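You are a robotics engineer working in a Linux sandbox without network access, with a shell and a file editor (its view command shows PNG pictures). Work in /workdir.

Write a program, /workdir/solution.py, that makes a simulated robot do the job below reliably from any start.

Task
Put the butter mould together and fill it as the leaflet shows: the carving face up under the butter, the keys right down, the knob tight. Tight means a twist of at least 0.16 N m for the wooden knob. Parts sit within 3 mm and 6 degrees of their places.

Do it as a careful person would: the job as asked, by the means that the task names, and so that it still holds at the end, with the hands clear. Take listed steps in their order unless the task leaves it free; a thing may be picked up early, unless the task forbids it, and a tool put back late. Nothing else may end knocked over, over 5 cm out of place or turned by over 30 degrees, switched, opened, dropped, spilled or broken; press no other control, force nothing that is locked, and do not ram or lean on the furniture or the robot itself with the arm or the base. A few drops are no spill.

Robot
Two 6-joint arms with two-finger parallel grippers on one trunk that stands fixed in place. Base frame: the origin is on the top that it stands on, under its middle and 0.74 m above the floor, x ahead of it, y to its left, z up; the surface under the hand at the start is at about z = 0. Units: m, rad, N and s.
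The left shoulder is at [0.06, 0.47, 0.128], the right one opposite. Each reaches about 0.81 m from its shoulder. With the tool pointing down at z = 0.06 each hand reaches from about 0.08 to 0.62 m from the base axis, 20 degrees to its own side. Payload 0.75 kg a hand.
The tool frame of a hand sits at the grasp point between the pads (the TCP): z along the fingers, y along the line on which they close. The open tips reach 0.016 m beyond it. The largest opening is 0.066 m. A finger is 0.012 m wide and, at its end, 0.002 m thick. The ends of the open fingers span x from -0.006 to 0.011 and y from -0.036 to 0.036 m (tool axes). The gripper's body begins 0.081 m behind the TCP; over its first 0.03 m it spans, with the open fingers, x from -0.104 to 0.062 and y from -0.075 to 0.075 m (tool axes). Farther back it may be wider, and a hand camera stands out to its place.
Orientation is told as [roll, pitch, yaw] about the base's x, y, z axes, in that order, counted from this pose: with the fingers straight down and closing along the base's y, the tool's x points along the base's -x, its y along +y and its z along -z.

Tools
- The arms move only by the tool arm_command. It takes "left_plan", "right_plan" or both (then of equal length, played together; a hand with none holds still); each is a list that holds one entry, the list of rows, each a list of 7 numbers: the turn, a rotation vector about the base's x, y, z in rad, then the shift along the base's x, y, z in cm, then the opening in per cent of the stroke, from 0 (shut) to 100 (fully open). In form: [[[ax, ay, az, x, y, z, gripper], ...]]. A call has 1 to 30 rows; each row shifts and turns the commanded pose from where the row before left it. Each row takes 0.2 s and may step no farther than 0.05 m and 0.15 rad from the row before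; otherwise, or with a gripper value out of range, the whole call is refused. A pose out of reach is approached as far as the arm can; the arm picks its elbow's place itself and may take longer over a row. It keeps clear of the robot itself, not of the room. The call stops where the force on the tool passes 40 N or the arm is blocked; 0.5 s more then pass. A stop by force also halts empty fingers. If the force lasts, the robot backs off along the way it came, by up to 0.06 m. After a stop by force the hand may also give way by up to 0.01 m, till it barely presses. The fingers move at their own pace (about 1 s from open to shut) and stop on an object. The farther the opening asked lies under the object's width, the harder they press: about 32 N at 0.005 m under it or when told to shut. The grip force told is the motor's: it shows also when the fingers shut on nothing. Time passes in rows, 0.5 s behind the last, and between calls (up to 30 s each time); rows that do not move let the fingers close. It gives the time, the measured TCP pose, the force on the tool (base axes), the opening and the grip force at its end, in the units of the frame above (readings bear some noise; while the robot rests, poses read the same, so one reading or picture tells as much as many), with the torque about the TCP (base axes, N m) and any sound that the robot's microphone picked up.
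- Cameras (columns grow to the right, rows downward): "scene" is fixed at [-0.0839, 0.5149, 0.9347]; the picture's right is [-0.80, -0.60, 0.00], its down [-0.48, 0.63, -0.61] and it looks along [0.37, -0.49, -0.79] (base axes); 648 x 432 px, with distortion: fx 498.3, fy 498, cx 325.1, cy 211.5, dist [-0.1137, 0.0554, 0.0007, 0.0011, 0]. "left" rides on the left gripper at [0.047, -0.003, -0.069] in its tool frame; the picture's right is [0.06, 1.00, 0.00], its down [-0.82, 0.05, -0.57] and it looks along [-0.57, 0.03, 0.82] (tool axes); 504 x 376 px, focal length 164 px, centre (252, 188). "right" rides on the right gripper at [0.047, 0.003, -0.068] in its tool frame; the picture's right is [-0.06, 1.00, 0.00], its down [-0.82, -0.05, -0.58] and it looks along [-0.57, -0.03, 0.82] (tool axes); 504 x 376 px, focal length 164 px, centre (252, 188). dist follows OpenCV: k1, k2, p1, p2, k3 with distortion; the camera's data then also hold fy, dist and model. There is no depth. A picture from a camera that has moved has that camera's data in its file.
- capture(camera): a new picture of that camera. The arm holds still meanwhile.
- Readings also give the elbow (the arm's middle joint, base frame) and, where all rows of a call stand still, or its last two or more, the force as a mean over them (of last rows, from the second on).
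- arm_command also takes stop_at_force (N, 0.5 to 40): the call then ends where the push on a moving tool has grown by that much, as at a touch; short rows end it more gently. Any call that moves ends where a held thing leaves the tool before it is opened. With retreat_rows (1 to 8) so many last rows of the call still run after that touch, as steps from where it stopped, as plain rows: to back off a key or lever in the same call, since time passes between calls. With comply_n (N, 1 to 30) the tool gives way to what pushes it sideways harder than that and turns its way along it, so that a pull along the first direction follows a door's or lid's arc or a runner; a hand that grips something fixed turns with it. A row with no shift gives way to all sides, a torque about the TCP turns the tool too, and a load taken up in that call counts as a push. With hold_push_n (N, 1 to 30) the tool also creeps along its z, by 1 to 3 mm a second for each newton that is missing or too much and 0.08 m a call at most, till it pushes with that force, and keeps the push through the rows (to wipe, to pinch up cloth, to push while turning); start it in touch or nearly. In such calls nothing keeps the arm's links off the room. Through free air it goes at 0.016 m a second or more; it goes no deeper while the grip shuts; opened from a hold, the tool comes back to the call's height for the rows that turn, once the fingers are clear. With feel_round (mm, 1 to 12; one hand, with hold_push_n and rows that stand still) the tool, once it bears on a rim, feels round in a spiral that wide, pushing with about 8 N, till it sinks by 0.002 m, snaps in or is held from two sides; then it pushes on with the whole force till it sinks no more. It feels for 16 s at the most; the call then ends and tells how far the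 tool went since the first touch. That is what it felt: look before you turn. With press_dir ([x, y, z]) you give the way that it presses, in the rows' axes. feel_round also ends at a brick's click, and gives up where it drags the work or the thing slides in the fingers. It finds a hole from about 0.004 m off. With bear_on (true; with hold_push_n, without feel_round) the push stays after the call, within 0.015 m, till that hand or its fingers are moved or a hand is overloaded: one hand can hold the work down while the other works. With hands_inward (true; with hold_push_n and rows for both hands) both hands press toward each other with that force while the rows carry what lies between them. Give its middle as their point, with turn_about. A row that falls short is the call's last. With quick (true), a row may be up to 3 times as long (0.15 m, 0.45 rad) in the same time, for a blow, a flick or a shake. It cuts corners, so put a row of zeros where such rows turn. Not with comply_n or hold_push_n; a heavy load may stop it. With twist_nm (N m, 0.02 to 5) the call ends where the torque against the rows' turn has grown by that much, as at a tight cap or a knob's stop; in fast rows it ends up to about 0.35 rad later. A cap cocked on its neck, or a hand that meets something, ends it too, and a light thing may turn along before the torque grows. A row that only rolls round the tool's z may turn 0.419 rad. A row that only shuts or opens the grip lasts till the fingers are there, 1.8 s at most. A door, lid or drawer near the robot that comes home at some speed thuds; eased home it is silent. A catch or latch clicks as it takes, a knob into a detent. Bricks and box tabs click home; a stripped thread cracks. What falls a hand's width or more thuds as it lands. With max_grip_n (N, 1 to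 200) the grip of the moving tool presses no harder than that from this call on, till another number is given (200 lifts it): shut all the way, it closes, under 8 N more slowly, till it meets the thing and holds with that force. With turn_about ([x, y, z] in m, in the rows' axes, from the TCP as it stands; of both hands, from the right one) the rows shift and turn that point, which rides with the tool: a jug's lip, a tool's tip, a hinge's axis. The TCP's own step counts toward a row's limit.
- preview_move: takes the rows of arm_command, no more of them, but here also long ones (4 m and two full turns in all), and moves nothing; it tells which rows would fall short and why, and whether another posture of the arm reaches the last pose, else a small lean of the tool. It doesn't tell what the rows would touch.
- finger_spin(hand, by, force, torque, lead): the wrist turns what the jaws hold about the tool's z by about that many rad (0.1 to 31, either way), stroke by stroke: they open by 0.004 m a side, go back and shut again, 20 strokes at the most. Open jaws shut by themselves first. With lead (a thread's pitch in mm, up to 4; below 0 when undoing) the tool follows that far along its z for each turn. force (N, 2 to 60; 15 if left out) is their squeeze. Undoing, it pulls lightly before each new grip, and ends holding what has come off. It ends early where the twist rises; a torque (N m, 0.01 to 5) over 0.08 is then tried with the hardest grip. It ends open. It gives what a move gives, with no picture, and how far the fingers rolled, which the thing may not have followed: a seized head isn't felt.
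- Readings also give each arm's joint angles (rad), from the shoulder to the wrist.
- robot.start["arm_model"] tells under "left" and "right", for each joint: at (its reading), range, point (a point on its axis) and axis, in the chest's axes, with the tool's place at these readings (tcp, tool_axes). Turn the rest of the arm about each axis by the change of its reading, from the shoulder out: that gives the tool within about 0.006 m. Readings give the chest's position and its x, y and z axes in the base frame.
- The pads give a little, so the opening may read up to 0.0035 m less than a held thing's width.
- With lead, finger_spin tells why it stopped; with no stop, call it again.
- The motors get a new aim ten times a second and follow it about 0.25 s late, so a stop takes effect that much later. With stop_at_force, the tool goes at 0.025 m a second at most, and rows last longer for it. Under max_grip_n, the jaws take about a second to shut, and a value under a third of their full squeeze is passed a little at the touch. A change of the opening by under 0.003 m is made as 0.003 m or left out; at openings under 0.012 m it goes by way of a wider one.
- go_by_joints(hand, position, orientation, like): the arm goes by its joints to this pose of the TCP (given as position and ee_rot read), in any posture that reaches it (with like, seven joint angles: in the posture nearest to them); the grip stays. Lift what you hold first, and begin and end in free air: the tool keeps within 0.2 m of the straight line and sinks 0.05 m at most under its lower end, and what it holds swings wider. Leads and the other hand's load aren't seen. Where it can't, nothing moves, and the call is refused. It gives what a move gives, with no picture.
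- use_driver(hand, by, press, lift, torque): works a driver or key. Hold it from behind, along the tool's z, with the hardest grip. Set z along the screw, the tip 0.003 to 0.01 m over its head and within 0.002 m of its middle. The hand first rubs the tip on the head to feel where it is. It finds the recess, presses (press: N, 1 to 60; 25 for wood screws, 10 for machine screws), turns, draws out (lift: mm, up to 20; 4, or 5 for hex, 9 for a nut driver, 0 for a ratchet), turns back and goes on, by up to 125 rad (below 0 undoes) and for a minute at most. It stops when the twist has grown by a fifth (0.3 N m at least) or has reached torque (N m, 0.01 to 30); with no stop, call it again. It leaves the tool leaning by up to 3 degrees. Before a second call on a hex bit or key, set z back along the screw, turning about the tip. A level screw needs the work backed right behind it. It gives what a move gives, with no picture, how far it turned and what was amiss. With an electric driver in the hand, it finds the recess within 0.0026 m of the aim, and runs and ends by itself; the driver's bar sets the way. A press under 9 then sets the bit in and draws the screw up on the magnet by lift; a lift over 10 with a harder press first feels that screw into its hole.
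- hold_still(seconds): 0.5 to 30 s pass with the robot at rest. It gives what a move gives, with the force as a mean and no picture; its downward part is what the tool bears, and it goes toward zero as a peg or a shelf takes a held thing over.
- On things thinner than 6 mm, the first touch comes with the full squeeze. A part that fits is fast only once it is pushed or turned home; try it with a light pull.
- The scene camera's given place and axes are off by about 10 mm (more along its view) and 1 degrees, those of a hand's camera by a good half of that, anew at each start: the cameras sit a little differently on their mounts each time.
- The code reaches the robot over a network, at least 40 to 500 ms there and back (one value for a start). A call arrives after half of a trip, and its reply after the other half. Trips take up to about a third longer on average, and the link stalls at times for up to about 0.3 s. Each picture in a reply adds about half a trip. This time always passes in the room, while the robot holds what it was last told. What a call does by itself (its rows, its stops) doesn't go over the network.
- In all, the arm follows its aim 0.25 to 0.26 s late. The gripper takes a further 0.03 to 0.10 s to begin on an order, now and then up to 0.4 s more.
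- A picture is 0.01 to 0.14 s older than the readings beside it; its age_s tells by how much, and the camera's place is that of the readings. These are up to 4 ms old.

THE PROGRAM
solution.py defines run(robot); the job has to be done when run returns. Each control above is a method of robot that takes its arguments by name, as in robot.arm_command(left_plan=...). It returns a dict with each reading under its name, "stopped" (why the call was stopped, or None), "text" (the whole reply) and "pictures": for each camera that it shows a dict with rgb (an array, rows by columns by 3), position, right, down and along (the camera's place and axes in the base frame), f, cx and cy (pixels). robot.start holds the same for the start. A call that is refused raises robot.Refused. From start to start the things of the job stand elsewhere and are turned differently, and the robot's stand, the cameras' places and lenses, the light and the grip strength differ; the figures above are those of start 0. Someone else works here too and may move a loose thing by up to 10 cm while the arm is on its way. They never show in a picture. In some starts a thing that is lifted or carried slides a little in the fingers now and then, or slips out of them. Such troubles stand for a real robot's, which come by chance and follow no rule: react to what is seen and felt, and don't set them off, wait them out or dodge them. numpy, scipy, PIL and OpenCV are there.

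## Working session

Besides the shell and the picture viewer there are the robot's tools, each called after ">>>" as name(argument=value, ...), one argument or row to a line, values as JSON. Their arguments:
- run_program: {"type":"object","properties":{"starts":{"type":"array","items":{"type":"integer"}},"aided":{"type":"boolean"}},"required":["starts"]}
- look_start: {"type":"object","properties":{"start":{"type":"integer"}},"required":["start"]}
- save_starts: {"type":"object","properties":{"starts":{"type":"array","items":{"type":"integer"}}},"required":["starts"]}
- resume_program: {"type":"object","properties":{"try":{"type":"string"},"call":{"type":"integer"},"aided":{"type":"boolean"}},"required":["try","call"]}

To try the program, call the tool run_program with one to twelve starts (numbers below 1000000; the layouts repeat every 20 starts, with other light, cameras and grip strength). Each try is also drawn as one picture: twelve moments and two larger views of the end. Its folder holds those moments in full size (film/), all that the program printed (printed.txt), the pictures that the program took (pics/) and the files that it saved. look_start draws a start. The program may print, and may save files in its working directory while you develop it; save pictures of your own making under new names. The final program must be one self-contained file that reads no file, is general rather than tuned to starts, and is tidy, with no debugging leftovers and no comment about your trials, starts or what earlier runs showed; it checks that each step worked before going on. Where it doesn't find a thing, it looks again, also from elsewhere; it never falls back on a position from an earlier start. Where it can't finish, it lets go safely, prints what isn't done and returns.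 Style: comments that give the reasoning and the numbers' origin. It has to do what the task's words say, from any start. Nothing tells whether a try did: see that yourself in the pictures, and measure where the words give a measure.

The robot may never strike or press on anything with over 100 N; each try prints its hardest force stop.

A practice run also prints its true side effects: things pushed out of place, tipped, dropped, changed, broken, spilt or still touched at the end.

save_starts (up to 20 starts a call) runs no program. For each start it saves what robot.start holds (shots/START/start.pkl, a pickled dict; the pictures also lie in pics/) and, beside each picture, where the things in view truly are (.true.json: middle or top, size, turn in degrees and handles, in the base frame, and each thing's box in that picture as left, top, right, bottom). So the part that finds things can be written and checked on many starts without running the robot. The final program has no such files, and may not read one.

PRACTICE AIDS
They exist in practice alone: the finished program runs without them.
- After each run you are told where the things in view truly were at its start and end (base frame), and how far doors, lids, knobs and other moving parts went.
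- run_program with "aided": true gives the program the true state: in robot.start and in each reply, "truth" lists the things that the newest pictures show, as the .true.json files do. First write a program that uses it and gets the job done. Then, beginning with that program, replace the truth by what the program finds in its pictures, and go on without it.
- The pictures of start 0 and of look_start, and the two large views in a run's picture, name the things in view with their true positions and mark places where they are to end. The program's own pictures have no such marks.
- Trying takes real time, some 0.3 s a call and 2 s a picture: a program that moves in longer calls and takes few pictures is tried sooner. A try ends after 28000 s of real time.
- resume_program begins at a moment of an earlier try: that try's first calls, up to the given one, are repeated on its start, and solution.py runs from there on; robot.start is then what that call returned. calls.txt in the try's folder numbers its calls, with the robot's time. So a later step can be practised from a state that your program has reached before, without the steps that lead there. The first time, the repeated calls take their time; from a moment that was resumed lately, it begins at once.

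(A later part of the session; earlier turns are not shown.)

```bash
cd /workdir && cat dev/g_hand.py dev/g_models.py; ls dev; wc -l dev/g_*.py
```

```text
# ---------------------------------------------------------------- the arms

class Trouble(Exception):
    """A step has not worked."""


class Hand:
    """An arm with its gripper and camera. Its methods take true poses, not those that the robot tells.

    The told ones are off by several mm and degrees. Offsets of the six joints, of the arm's base and
    of the camera on its mount explain that to about 0.3 mm; they are learnt from every picture.
    """
    JOINT_DOUBT = np.diag(np.r_[np.array([2, 1, 1, 3, 2.5, 1.5]) * DEG, np.array([12, 12, 5]) * MM] ** 2)

    def __init__(self, robot, side):
        self.robot, self.side = robot, side
        self.sign = 1 if side == "left" else -1
        self.chain = Chain(robot.start, side)
        self.opening, self.parked = STROKE, False
        self.load, self.span = None, 0.0  # what it holds, and the width at which it took that
        self._read(robot.start)
        self.aim = self.q
        # The camera's told pose in the tool's frame, and what each picture gave for it.
        self.lens = inv(self.chain.forward(self.q)[0]) @ View(robot.start["pictures"][side]).told
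        self.lenses = [self.lens]
        self.forget()

    def forget(self):
        self.errors = np.zeros(15)  # joints, base, mount
        self.doubt = block_diag(self.JOINT_DOUBT, spread(8, 0.8))
        self.leftover = np.zeros(6)  # what the newest picture showed beyond the errors

    # ------------------------------------------------------------ where the hand is

    def _read(self, reply):
        told = pose(reply[self.side + "_position"],
                    Rotation.from_euler("xyz", reply[self.side + "_ee_rot"]).as_matrix() @ DOWN)
        # The joints' own readings are rounded more coarsely than the pose.
        self.q = self._joints(told, np.array(reply[self.side + "_joint angles"])[Chain.USED])
        self.width = reply[self.side + "_grip_width"]
        self.twist = -float(told[:3, 2] @ reply[self.side + "_wrist_torque"])  # against a clockwise turn

    def _joints(self, told, near):
        q = self.chain.inverse(told, near)
        return near if q is None else q

    def tool(self, q):
        return shifted(self.chain.forward(q + self.errors[:6])[0], self.errors[6:9])

    @property
    def T(self):
        return nudged(self.tool(self.q), self.leftover)

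    @property
    def mount(self):
        """The camera's true pose in the tool's frame."""
        return nudged(self.lens, self.errors[9:])

    @property
    def grasp(self):
        """The tool's pose in its load's frame."""
        return inv(self.load.local)

    def solve(self, T, near=None):
        """The joint readings at which the tool is at T, or None if the arm cannot work there."""
        target = shifted(nudged(T, -self.leftover), -self.errors[6:9])
        if near is None:
            out = target[:3, 3] - 0.2 * target[:3, 2] - self.chain.point[1]
            heading = np.arctan2(out[1], out[0])
            near = np.array([heading * self.chain.axis[0, 2], 0.2, 1.3, 0, 1.5, 0])
            twist = (inv(self.chain.forward(near)[0]) @ target)[:2, 0]
            near[5] = np.arctan2(twist[1], twist[0]) * np.sign(self.chain.axis[5] @ self.chain.tool[:3, 2])
        q = self.chain.inverse(target, near + self.errors[:6])
        if q is None:
            return None
        q = wrap(q - self.errors[:6])
        inside = np.all((q > self.chain.range[:, 0] + 0.03) & (q < self.chain.range[:, 1] - 0.03))
        # With the elbow or the wrist almost straight, small steps need large turns of the joints.
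        return q if inside and q[2] > 0.1 and q[4] > 0.1 else None

    def reach(self, T, near=None):
        q = self.solve(T, near)
        if q is None:
            raise Trouble(f"the {self.side} arm cannot reach {T[:3, 3].round(2)}")
        return q

    # ------------------------------------------------------------ moving

    def _call(self, control, **arguments):
        try:
            return getattr(self.robot, control)(**arguments)
        except self.robot.Refused as refusal:
            raise Trouble(f"the robot refused a call: {refusal}") from refusal

    def _send(self, rows, **options):
        rows = [[*map(float, row), float(100 * self.opening / STROKE)] for row in rows]
        for i in range(0, len(rows), 30):
            reply = self._call("arm_command", **{self.side + "_plan": [rows[i:i + 30]]}, **options)
            self._read(reply)
            if reply["stopped"]:
                self.aim = self.q
                raise Trouble(f"the {self.side} arm was {reply['stopped']}")
        if self.load and self.width < self.span - 4 * MM:
            raise Trouble(f"the {self.load.name} has slipped out")

    def _lead(self, q, way):
        """How far the joints' aims must be ahead for them to get to q, moving that way (-1 to 1).

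        Weight makes them sag and friction holds them back, the shoulder the more the farther the arm
        reaches out. The numbers (mrad) come from driving each joint to and fro in eight postures.
        """
        reach = -self.chain.forward(q)[1][2, 1]
        sag = np.array([2, -48 * reach, -4.5, 0.5, -3, 2])
        play = np.array([2, 5 + 27 * reach, 6.5, 3, 5, 2])
        return (sag + play * way) * 1e-3

    def _steer(self, aims, rest):
        """Gives the joints one aim after another. The rows of rest let the soft arm catch up."""
        rows = []
        for aim in aims:
            step = gap(self.chain.forward(aim)[0], self.chain.forward(self.aim)[0])
            parts = int(max(norm(step[:3]) / 0.048, norm(step[3:]) / 0.145)) + 1
            rows += [np.r_[step[3:], 100 * step[:3]] / parts] * parts
            self.aim = aim
        self.parked = False
        self._send(rows + [np.zeros(6)] * rest)

    def _follow(self, path, rest=3):
        aims, behind = [], self.q
        for q in path:
            way = np.clip((q - behind) / 0.004, -1, 1)
            behind = q - 0.004 * way
            aims.append(q + self._lead(q, way))
        self._steer(aims, rest)

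    def relax(self):
        """Takes the push off, slowly, so that the arm does not spring on when it lets go."""
        self._steer(np.linspace(self.aim, self.q + self._lead(self.q, 0), 6)[1:], 0)

    def sync(self):
        """Gives the arm an aim outright, in free air: rows only add to its aim, which it never tells."""
        aim = self.q + self._lead(self.q, 0)
        T = self.chain.forward(aim)[0]
        turn = Rotation.from_matrix(T[:3, :3] @ DOWN).as_euler("xyz")
        self._read(self._call("go_by_joints", hand=self.side, position=T[:3, 3].tolist(),
                              orientation=turn.tolist(), like=np.insert(aim, 2, 0).tolist()))
        self.aim = aim

    def _raised(self, q, height):
        """q with the shoulder lifted till gripper and load are that high; this never leaves the reach."""
        low = [*self.fingers(np.eye(4), self.opening, FINGERTIPS), Body(PALM, np.eye(4))]
        low += [Body(self.load.shape, self.load.local)] if self.load else []
        q, points = q.copy(), np.vstack([body.corners for body in low])
        for _ in range(3):
            q[1] += max(height - apply(self.tool(q), points)[:, 2].min(), 0) / self.chain.forward(q)[1][2, 1]
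        return q

    def travel(self, T, height, sink=True):
        """Rises to height, swings over joint by joint and sinks to T; the way up from both must be clear."""
        goal = self.reach(T)
        stops = [self.q, self._raised(self.q, height), self._raised(goal, height), goal][:3 + sink]
        path = []
        for leg, (a, b) in enumerate(zip(stops, stops[1:])):
            count = int(max(norm(gap(self.tool(a), self.tool(b))[:3]) / 0.025, np.abs(b - a).max() / 0.11)) + 2
            for share in (1 - np.cos(np.pi * np.arange(1, count + 1) / count)) / 2:
                if norm(b - a) > 1e-3:
                    q = a + share * (b - a)
                    path.append(self._raised(q, height) if leg == 1 else q)
        self._follow(path)

    def move(self, *poses, pace=0.008):
        """Goes straight from pose to pose, by about pace in each row; it ends within 1 to 2 mm."""
        path, here = [self.q], self.T
        for T in poses:
            step = gap(T, here)
            count = int(max(norm(step[:3]) / pace, norm(step[3:]) * 0.1 / pace)) + 1
            for i in range(count):
                path.append(self.reach(nudged(here, step * (i + 1) / count), path[-1]))
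            here = T
        self._follow(path[1:], rest=2)

    def shift(self, step, pace=0.008):
        """Moves straight by step, or by as much of it as the arm reaches."""
        for share in (1, 0.75, 0.5, 0.25):
            if self.solve(shifted(self.T, share * step), self.q) is not None:
                return self.move(shifted(self.T, share * step), pace=pace)

    def back_off(self, distance=0.035):
        self.shift(-distance * self.T[:3, 2])

    def grip(self, opening, **options):
        self.opening = min(opening, STROKE)
        self._send([np.zeros(6)] * 2, **options)

    def take(self, body, force):
        self.grip(0, max_grip_n=force)
        body.ride(self)
        body.local[1, 3] = 0  # the fingers have centred it
        self.load, self.span = body, self.width

    def hand_off(self, carrier=None):
        """Counts the load as resting on the carrier, or else on the table, and returns it."""
        body, self.load = self.load, None
        body.ride(carrier)
        return body

    # ------------------------------------------------------------ seeing

    @staticmethod
    def fingers(T, width, shapes=FINGERS):
        return [Body(shape, T @ pose(Y * s * width / 2)) for s, shape in zip((-1, 1), shapes)]

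    def capture(self):
        view = View(self._call("capture", camera=self.side)["pictures"][self.side])
        self.lenses.append(inv(self.chain.forward(self.q)[0]) @ view.told)
        self.lens = nudged(self.lens, np.median([gap(T, self.lens) for T in self.lenses], axis=0))
        # The arm creeps on after a move, so the picture's own pose is the newer reading.
        view.q = self.q = self._joints(view.told @ inv(self.lens), self.q)
        view.T, view.width = self.T @ self.mount, self.width
        self.mask(view)
        return view

    def mask(self, view, load=None):
        """Marks where the fingers and this load of theirs hide the room."""
        tool = view.T @ inv(self.mount)
        held = [Body(load.shape, tool @ load.local)] if load else []
        view.blind = view.covered(self.fingers(tool, view.width) + held)
        view.blind[318:] = True  # the fingers' carriage

    def find_mount(self, views):
        """Finds how the camera sits, from where it sees the open fingers."""
        # The room changes from picture to picture, so the brightest of each pixel leaves only them dark.
        grey = np.dstack([np.sort([v.rgb.mean(2) for v in views], axis=0)[-2]] * 3)
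        view, doubt = copy.copy(views[0]), self.doubt[9:, 9:]
        view.T, tips = self.lens, self.fingers(np.eye(4), view.width, FINGERTIPS)
        # At first all dark greys count as one, or the fingers' cut-outs could be taken for their outline.
        view.load(grey.clip(70, 110))
        best_fit(view, doubt, [view], tips, 32, guesses=scatter(view.T, doubt, 24))
        view.load(grey.clip(0, 110))
        rough, view.T = view.T, self.lens
        doubt = fit([view], tips, {view: doubt}, 3, guess={view: rough})[view]
        self.errors[9:], self.doubt[9:, 9:] = gap(view.T, self.lens), doubt + spread(0.4, 0.15)

    def expect(self, view):
        """Puts the view where the errors say it is. Returns how it depends on them, and its covariance."""
        tool, J = self.chain.forward(view.q + self.errors[:6])
        view.T = shifted(tool, self.errors[6:9]) @ self.mount
        J[:3] += np.cross(J[3:].T, tool[:3, :3] @ self.mount[:3, 3]).T
        H = np.c_[J, np.eye(6, 3), np.kron(np.eye(2), tool[:3, :3])]
        return H, H @ self.doubt @ H.T + spread(0.5, 0.15)

    def learn(self, view, doubt):
        """Corrects the errors by the view's fitted pose, which has this covariance (a Kalman step)."""
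        seen, mount = view.T, self.mount
        H, expected = self.expect(view)
        gain = self.doubt @ H.T @ np.linalg.inv(expected)
        self.errors = self.errors + gain @ gap(seen, view.T)
        self.doubt = self.doubt - gain @ (expected - doubt) @ gain.T
        # The errors drift with posture and load, so old pictures must slowly lose their say.
        self.doubt[:9, :9] += self.JOINT_DOUBT * 0.015 ** 2
        if self.load:  # it stays where the camera has seen it
            self.load.local = self.mount @ inv(mount) @ self.load.local
        view.T = seen
        self.trust(view)

    def trust(self, view):
        """Takes the view's fitted pose as the truth for the moves that follow."""
        self.leftover = gap(view.T @ inv(self.mount), self.tool(view.q))


# ---------------------------------------------------------------- the kit
# Sizes in mm, measured in close pictures. Each part's origin is the middle of its underside,
# and its axes are those that it has in the finished mould, whose length runs along y.

SLOT_Y = 59.0
PLINTH = Shape(box(90, 110, (0, 22)),
               marks=[e for s in (-1, 1) for e in rectangle(28.6, (s * SLOT_Y - 9.6, s * SLOT_Y + 9.6), 22)])


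def _end_board():
    pieces = [box(28, 9, (0, 70))]
    for s in (-1, 1):
        z = (29, 50)
        pieces += [box((s * 28, s * 39), 9, z), box((s * 55, s * 64), 9, z),
                   box((s * 39, s * 55), (4, 9), z), box((s * 39, s * 55), (-9, -4), z)]
    return Shape(*pieces)


def _side_board():
    pieces = [box(6, 90, (0, 20)), box(6, 90, (43, 62)), box(6, 49.4, (20, 43))]
    return Shape(*pieces, *[box(6, (s * 68.6, s * 90), (20, 43)) for s in (-1, 1)])


END_BOARD, SIDE_BOARD = _end_board(), _side_board()
KEY = Shape(slab([(-7.2, 0), (0, 0), (3.5, 8.5), (3.5, 34.5), (-9.5, 34.5), (-9.5, 8.5)], 3.25),
            slab([(-9.5, 34.5), (9.5, 34.5), (9.5, 66.5), (8, 70), (4, 72), (-9.5, 72)], 3.25))
# The carving is a flower between two sprays of leaves; the block matches well only with that face up.
_PETALS = [oval(11.55 * np.cos(a * DEG), 11.55 * np.sin(a * DEG), 12, 7.5, 2.7, a) for a in range(0, 360, 45)]
_LEAVES = [oval(s * 5.55, e * y, 12, 5.75, 2.1, s * e * 50)
           for s in (-1, 1) for e in (-1, 1) for y in (26.15, 33.2, 40.2)]
BLOCK = Shape(box(27.3, 49.4, (0, 12)), marks=[side for cut in _PETALS + _LEAVES for side in cut])
BUTTER = Shape(rounded(25.5, 48, 5.5, [(5.5, 0), (1.6, 1.6), (0, 5.5), (0, 32.5), (1.6, 36.4), (5.5, 38)]))
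_BOSS = turned([(11, 12), (11, 32)]), turned([(3.6, 32), (3.6, 43.3)], 12)  # the presser's, with its stud
_FEET = oval(0, 0, 12, 11.2, 11.2, 0) + oval(0, 0, 32, 3.7, 3.7, 0)
PRESSER, BOSS = Shape(box(27, 49, (0, 12)), *_BOSS, marks=_FEET), Shape(*_BOSS, marks=_FEET)
KNOB = Shape(turned([(10.8, 0), (10.8, 8)]),
             turned([(10.8, 8), (17, 15), (17.9, 17), (17.9, 29), (16.9, 31), (14.8, 32.2), (7, 33)]))
NAMES = {END_BOARD: "end board", BLOCK: "carved block", SIDE_BOARD: "side board", KEY: "key",
         BUTTER: "butter", PRESSER: "presser", KNOB: "knob"}
# One tray holds the side boards between rails; the other has holders for the keys and a sheet of paper.
RAILS = [(-100, 70), (-15, 70)]
HOLDERS = [(-112.3, y) for y in (125.1, 65.1, 5.1, -54.9)]
_TRAY = rounded(165, 175, 10, [(0, 0), (0, 10)])
MOULD_TRAY = Shape(_TRAY, *[box((x + s * 6.5, x + s * 13), (y - 40, y + 40), (10, 22))
                            for x, y in RAILS for s in (-1, 1)])
BUTTER_TRAY = Shape(_TRAY, *[box((x - 15.2, x + 8.7), (y - 9.7, y + 9.7), (10, 32)) for x, y in HOLDERS],
                    marks=rectangle((-40, 45.7), (24.4, 150.5), 10))
LEAFLET = Shape(slab([(0, 0), (124, 265), (193, 0)], 210))
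TRUNK = Body(Shape(turned([(55, 0), (55, 500)], 12)), np.eye(4))  # the robot's own post and its foot


# The gripper, in the tool's axes. The fingers were measured in the hands' pictures, with y counted
# from their gripping faces; they lean inward and touch a thing only with the last few mm.
TIP = np.array([3.2, 0, 16.3]) * MM  # between the middles of the fingers' ends
STROKE = 66 * MM


def _fingers(*pieces):
    return [Shape(*[np.vstack(p) * [1, s, 1] for p in pieces]) for s in (-1, 1)]


_END = box((-1.7, 8.2), (0, 1.55), (16.3, 16.3))
FINGERTIPS = _fingers([_END, box((-18.3, 17.4), (4.5, 22.1), (-30, -30))])
FINGERS = _fingers([_END, box((-29, 23.4), (7.5, 35.4), (-60, -60))],
                   [box((-22, 21), (6, 27), (-40, -40)), box((-29, 26), (7, 45), (-47, -80))])
# The gripper's body as the robot's description gives it, and a 42 mm housing behind the camera's lens.
PALM = Shape(box((-104, 62), 75, (-160, -81)),
             slab([(64, -57), (30, -81), (43, -100), (77, -76)], 24))
base0.py
bu.py
build.py
c1.py
c2.py
ed.py
fm.py
fm2.py
fm3.py
g_bench.py
g_geom.py
g_hand.py
g_job.py
g_models.py
g_shape.py
g_vision.py
hb.py
holdset.py
hs.py
hv.py
kb.py
kn.py
lay.py
lg.py
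lib.py
lk.py
mounts.pkl
mounts2.pkl
ms.py
pr.py
replay.py
sb.py
sheet.py
show.py
st.py
st2.py
t1.py
t10.py
t11.py
t12.py
t13.py
t14.py
t15.py
t16.py
t17.py
t18.py
t19.py
t2.py
t20.py
t21.py
t22.py
t23.py
t24.py
t25.py
t26.py
t27.py
t28.py
t29.py
t3.py
t30.py
t31.py
t4.py
t5.py
t6.py
t7.py
t8.py
t9.py
variants.txt
viewT.pkl
x_dev.py
x_drag.py
x_drop.py
x_exp.py
x_id.py
x_id2.py
x_knob.py
x_spin.py
x_survey.py
  416 dev/g_bench.py
  120 dev/g_geom.py
  270 dev/g_hand.py
  637 dev/g_job.py
   70 dev/g_models.py
  165 dev/g_shape.py
  229 dev/g_vision.py
 1907 total
```

```bash
cd /workdir && sed -n 296,342p dev/g_job.py && cat dev/g_vision.py
```

```text
    def put_back(self):
        """Returns whatever the hands hold to where it was taken from."""
        for hand in sorted(self.hands, key=lambda h: h is not self.hand):
            if hand.load:
                self.use(hand)
                self.set_down(inv(self.plinth.T) @ self.sources[hand.load])

    def recover(self):
        """Gets the hand clear after a step has failed, and finds out whether it still has its load."""
        hand, self.reviewed = self.hand, not self.seated()
        if hand.load:
            try:
                hand.grip(0)
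            except Trouble:
                self.lose(hand.hand_off())
        if hand.load:
            self.lift()
            # A part may have shifted in the fingers in a way that the pictures do not make out.
            hand.load.failures += 1
            if (hand.load.score < 0.4 or hand.load.failures % 2 == 0) and hand.load.shape not in SLENDER:
                self.put_back()
        else:
            hand.grip(max(hand.width + 10 * MM, hand.opening))
            if apply(hand.T, TIP)[2] < self.ceiling:
                hand.back_off()
        hand.sync()


# ---------------------------------------------------------------- the leaflet's steps

PITCH = 1.25  # mm, of the stud's thread: the knob sinks 1.05 mm in a stroke of 5.3 rad
TURN = 5.2  # a stroke, with the last joint's zero in its middle; that joint's stops are at 3.05
UPRIGHT = GRASPS[KNOB].pose(1, 0)
RIM = 62  # mm, the mould's height above the plinth


class Job(Worker):
    def __init__(self, robot):
        super().__init__(robot)
        self.steps = [*[(END_BOARD, place(0, end * SLOT_Y, -8), self.set_end_board) for end in (-1, 1)],
                      (BLOCK, place(0, 0, 0), self.lay_block),
                      *[(SIDE_BOARD, place(side * 34, 0, 0), self.slide_side_board) for side in (1, -1)],
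                      *[(KEY, place(side * 49.5, end * SLOT_Y, 8, np.arccos(side)), self.drive_key)
                        for end in (1, -1) for side in (1, -1)],
                      (BUTTER, place(0, 0, 12), self.put_butter),
                      (PRESSER, place(0, 0, 50), self.lay_presser),
                      (KNOB, place(0, 0, 82), self.screw_knob)]


# ---------------------------------------------------------------- fitting shapes to pictures

class View(Placed):
    """A hand camera's picture; T is the camera's pose (right, down, along), which fits refine."""

    def __init__(self, picture):
        self.f, self.centre = picture["f"], np.array([picture["cx"], picture["cy"]]) - 0.5
        axes = np.array([picture["right"], picture["down"], picture["along"]]).T
        self.T = self.told = pose(picture["position"], Rotation.from_matrix(axes).as_matrix())
        self.load(np.asarray(picture["rgb"]))

    def load(self, rgb):
        self.rgb, self.size = rgb, np.array(rgb.shape[1::-1])
        self.blind = np.zeros(rgb.shape[:2], bool)  # where the fingers are
        # Wood on wood differs more in hue than in brightness, so the hue counts extra.
        mix = np.array([[1 / 3, 1 / 3, 1 / 3], [0.9, -0.9, 0], [0.45, 0.45, -0.9]], np.float32)
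        colour = cv2.GaussianBlur(rgb.astype(np.float32) @ mix.T, (0, 0), 0.7)
        self.gx = cv2.Scharr(colour, cv2.CV_32F, 1, 0) / 32
        self.gy = cv2.Scharr(colour, cv2.CV_32F, 0, 1) / 32

    def project(self, points):
        local = (points - self.T[:3, 3]) @ self.T[:3, :3]
        depth = np.maximum(local[..., 2:], 1e-4)
        return self.f * local[..., :2] / depth + self.centre, local[..., 2]

    def rays(self, uv):
        return np.c_[(uv - self.centre) / self.f, np.ones(len(uv))] @ self.T[:3, :3].T

    def shows(self, uv, depth):
        inside = (uv > 3) & (uv < self.size - 4)
        inside = inside[..., 0] & inside[..., 1] & (depth > 0.015)
        pixel = np.where(inside[..., None], uv + 0.5, 0).astype(int)
        return inside & ~self.blind[pixel[..., 1], pixel[..., 0]]

    def covered(self, bodies):
        """Which pixels look at one of these bodies, which are close to the camera."""
        v, u = np.mgrid[1:self.size[1]:3, 1:self.size[0]:3]
        eye, rays = self.T[:3, 3], self.rays(np.c_[u.ravel(), v.ravel()])
        hidden = np.any([body.hides(eye, eye + 0.3 * rays) for body in bodies], axis=0)
        hidden = cv2.resize(hidden.reshape(u.shape).astype(np.float32), tuple(self.size)) > 0.3
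        return cv2.dilate(hidden.astype(np.uint8), np.ones((3, 3))) > 0

    def contrast(self, uv):
        """A function that tells, for the normals (nx, ny) of edges at these pixels, how clearly they show.

        That is the colour's slope across the edge, less a part of its slope along it.
        """
        where = uv.astype(np.float32)
        gx, gy = (cv2.remap(g, where, None, cv2.INTER_LINEAR) for g in (self.gx, self.gy))
        xx, xy, yy = (np.einsum("...c,...c", a, b) for a, b in ((gx, gx), (gx, gy), (gy, gy)))
        return lambda nx, ny: np.sqrt(np.maximum((xx - yy) * (nx * nx - ny * ny) + 4 * xy * nx * ny, 0)
                                      / (nx * nx + ny * ny + 1e-12))


class Edges:
    """The edge points of a body that a view shows, about `spacing` pixels apart."""

    def __init__(self, view, body, others=(), spacing=2.5):
        self.view, self.body = view, body
        s, T, eye = body.shape, body.T, view.T[:3, 3]
        to_eye = apply(inv(T), eye) - s.points
        front1, front2 = (s.n1 * to_eye).sum(1) > 0, (s.n2 * to_eye).sum(1) > 0
        index = np.flatnonzero((front1 != front2) | (front1 & s.crease))
        uv, depth = view.project(apply(T, s.points[index]))
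        step = view.project(apply(T, s.points[index] + s.steps[index]))[0] - uv
        shown = view.shows(uv, depth)
        length = np.cumsum(np.linalg.norm(step, axis=1) * shown)
        keep = np.flatnonzero(shown & (np.diff(np.floor(length / spacing), prepend=0) > 0))
        for other in (body, *others):
            if len(keep):
                keep = keep[~other.hides(eye, apply(T, s.points[index[keep]]))]
        self.index, self.uv = index[keep], uv[keep]
        self.local = s.points[self.index]
        self.normal = unit(step[keep] @ np.array([[0.0, 1], [-1, 0]]))
        self.outline = (front1 != front2)[self.index]

    def __len__(self):
        return len(self.index)

    def search(self, reach):
        """Notes up to four places across each edge point where the picture has an edge."""
        offsets = np.arange(-reach - 1, reach + 1.1, 0.5)
        uv = self.uv[:, None] + offsets[:, None] * self.normal[:, None]
        c = self.view.contrast(uv)(self.normal[:, :1], self.normal[:, 1:])
        before, peak, after = c[:, :-2], c[:, 1:-1], c[:, 2:]
        is_peak = (peak > before) & (peak >= after) & self.view.shows(uv[:, 1:-1], np.ones(peak.shape))
        place = offsets[1:-1] + 0.25 * (after - before) / np.maximum(2 * peak - before - after, 1e-6)
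        # Grain and noise give slopes of 1 to 2 grey levels a pixel, true edges 4 and more.
        weight = is_peak * peak ** 2 / (peak ** 2 + 4.0 ** 2) * (1 + peak / 20)
        best = np.argsort(-weight, axis=1)[:, :4]
        self.found, self.weight = (np.take_along_axis(a, best, 1) for a in (place, weight))

    def misses(self, sigma):
        """For each point: how far (px) the picture's edge lies off, and how surely it is that edge."""
        world = apply(self.body.T, self.local)
        uv, depth = self.view.project(world)
        off = self.found - ((uv - self.uv) * self.normal).sum(1)[:, None]
        share = self.weight * np.exp(-0.5 * (off / sigma) ** 2)
        total = share.sum(1) + 1e-9
        # How the point moves along its normal as it is shifted in the base frame.
        lean = -((uv - self.view.centre) * self.normal).sum(1)
        slope = np.c_[self.view.f * self.normal, lean] / depth[:, None] @ self.view.T[:3, :3].T
        return (share * off).sum(1) / total, total / (total + 0.2), slope, world


def evidence(views, bodies, hiding=()):
    """The bodies' edge points in view, and for each how surely the picture has an edge within about a pixel."""
    points, sure = [np.zeros((0, 3))], [np.zeros(0)]
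    for view in views:
        for body in bodies:
            edges = Edges(view, body, [o for o in (*bodies, *hiding) if o is not body])
            if len(edges):
                edges.search(2)
                points.append(apply(body.T, edges.local))
                sure.append(edges.misses(0.8)[1])
    return np.vstack(points), np.concatenate(sure)


def matches(views, bodies, hiding=()):
    return evidence(views, bodies, hiding)[1]


def support(views, bodies, hiding=(), few=10):
    """The share of edge points that match. A few prove nothing, so as many misses are added."""
    sure = matches(views, bodies, hiding)
    return float(sure.sum() / (len(sure) + few))


def fit(views, bodies, free, reach=6, hiding=(), guess=None):
    """Moves the free views and bodies till the bodies' edges lie on those of the pictures.

    free maps each to the covariance of its present pose. reach is how far off (px) the edges may
    lie. guess may map some to another pose to set out from. Returns the new covariances.
    """
    slot = {item: slice(6 * i, 6 * i + 6) for i, item in enumerate(free)}
    start = {item: copy.copy(item) for item in free}
    prior = block_diag(*map(np.linalg.inv, free.values()))
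    for item, T in (guess or {}).items():
        item.T = T
    for reach in np.geomspace(max(reach, 2), 2, int(np.log2(max(reach, 2)) + 0.5)):
        seen = [Edges(v, b, [o for o in (*bodies, *hiding) if o is not b], max(2.5, reach / 2))
                for v in views for b in bodies if v in free or b in free or b.carrier in free]
        seen = [e for e in seen if len(e)]
        for e in seen:
            e.search(reach)
        for sigma in np.geomspace(reach / 2, max(0.5, reach / 5), 4).repeat(2):
            H = prior.copy()
            g = prior @ np.concatenate([gap(start[item].T, item.T) for item in free])
            for e in seen:
                off, sure, slope, world = e.misses(sigma)
                J = np.zeros((len(e), len(prior)))
                for item, sign in ((e.body, 1), (e.body.carrier, 1), (e.view, -1)):
                    if item in slot:
                        J[:, slot[item]] = sign * np.c_[slope, np.cross(world - item.T[:3, 3], slope)]
                # Neighbouring points share their errors, so each counts as twice as noisy.
                weighted = J.T * (sure / (2 * sigma) ** 2)
                H += weighted @ J
                g += weighted @ off
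            step = np.linalg.solve(H, g)
            for item in free:
                item.T = nudged(item.T, step[slot[item]])
    covariance = np.linalg.inv(H)
    return {item: covariance[slot[item], slot[item]] for item in free}


def best_fit(item, doubt, views, bodies, reach, hiding=(), guesses=(), judge=support):
    """Fits one view or body from its present pose and from each guess. Returns its score and covariance."""
    start, tries = item.T, []
    for T in (start, *guesses):
        item.T = start
        after = fit(views, bodies, {item: doubt}, reach, hiding, {item: T})[item]
        tries.append((judge(views, bodies, hiding), item.T, after))
    score, item.T, after = max(tries, key=first)
    return score, after


def scatter(T, doubt, count):
    """Poses round T that are as widely spread as this covariance says."""
    return [nudged(T, step) for step in np.random.default_rng(0).multivariate_normal(np.zeros(6), doubt, count)]


def likely_poses(shape, views, centre, radius, rest, yaws, count, known=()):
    """The best poses of a shape within radius of centre, by how its level rims match edges.

    They differ from the pose rest by a level shift and a yaw. The pictures are laid onto the level of
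    each rim, where only things of that height line up in all. The places of known bodies are left out.
    """
    cell, turns = 2 * MM, 12
    points, steps = apply(rest, shape.points), shape.steps @ rest[:3, :3].T
    is_rim = (np.abs(shape.n1 @ rest[2, :3]) > 0.6) != (np.abs(shape.n2 @ rest[2, :3]) > 0.6)
    is_mark = (shape.n1 == shape.n2).all(1)
    rim = np.flatnonzero((is_rim | is_mark) & (np.abs(steps[:, 2]) < 1e-6))
    rim = rim[::max(1, len(rim) // 150)]
    margin = int(np.linalg.norm(points[:, :2], axis=1).max() / cell) + 2
    inner = int(radius / cell)
    axis = np.arange(-inner - margin, inner + margin + 1) * cell
    evidence = {}
    for level in np.unique(points[rim, 2].round(4)):
        ground = np.dstack(np.broadcast_arrays(centre[0] + axis[:, None], centre[1] + axis, level))
        total, weight = np.full((turns, *ground.shape[:2]), 0.1, np.float32), 1.0
        for view in views:
            uv, depth = view.project(ground)
            shown = cv2.erode(view.shows(uv, depth).astype(np.uint8), np.ones((5, 5)))
            along_x, along_y = ((view.project(ground + d * MM)[0] - uv).astype(np.float32) for d in (X, Y))
            weight, contrast = weight + shown, view.contrast(uv)
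            for k, angle in enumerate(np.arange(turns) * np.pi / turns):
                way = float(np.cos(angle)) * along_x + float(np.sin(angle)) * along_y
                c = contrast(way[..., 1], -way[..., 0])
                total[k] += cv2.dilate(c ** 2 / (c ** 2 + 6.0 ** 2), np.ones((3, 3))) * shown
        # Clutter has edges of all directions, so those that stand out from the others count most.
        evidence[level] = ((total - 0.5 * total.mean(0)) / weight).astype(np.float32)
    scores = np.zeros((len(yaws), 2 * inner + 1, 2 * inner + 1), np.float32)
    for score, yaw in zip(scores, yaws):
        for point, step in zip(apply(pose(yaw=yaw), points[rim]), steps[rim]):
            k = round((np.arctan2(step[1], step[0]) + yaw) * turns / np.pi) % turns
            i, j = margin + np.round(point[:2] / cell).astype(int)
            score += evidence[point[2].round(4)][k, i:i + len(score), j:j + len(score)]
    places = ground[margin:-margin, margin:-margin] * [1, 1, 0]
    for body in known:
        depth = body.depth(places.reshape(-1, 3) + Z * (points[:, 2].min() + 16 * MM))
        scores[:, depth.reshape(scores.shape[1:]) > -5 * MM] = -np.inf
    poses = []
    for _ in range(count):
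        k, i, j = np.unravel_index(scores.argmax(), scores.shape)
        poses.append(pose(places[i, j], yaw=yaws[k]) @ rest)
        scores[:, max(i - 5, 0):i + 6, max(j - 5, 0):j + 6] = -np.inf
    return poses
```

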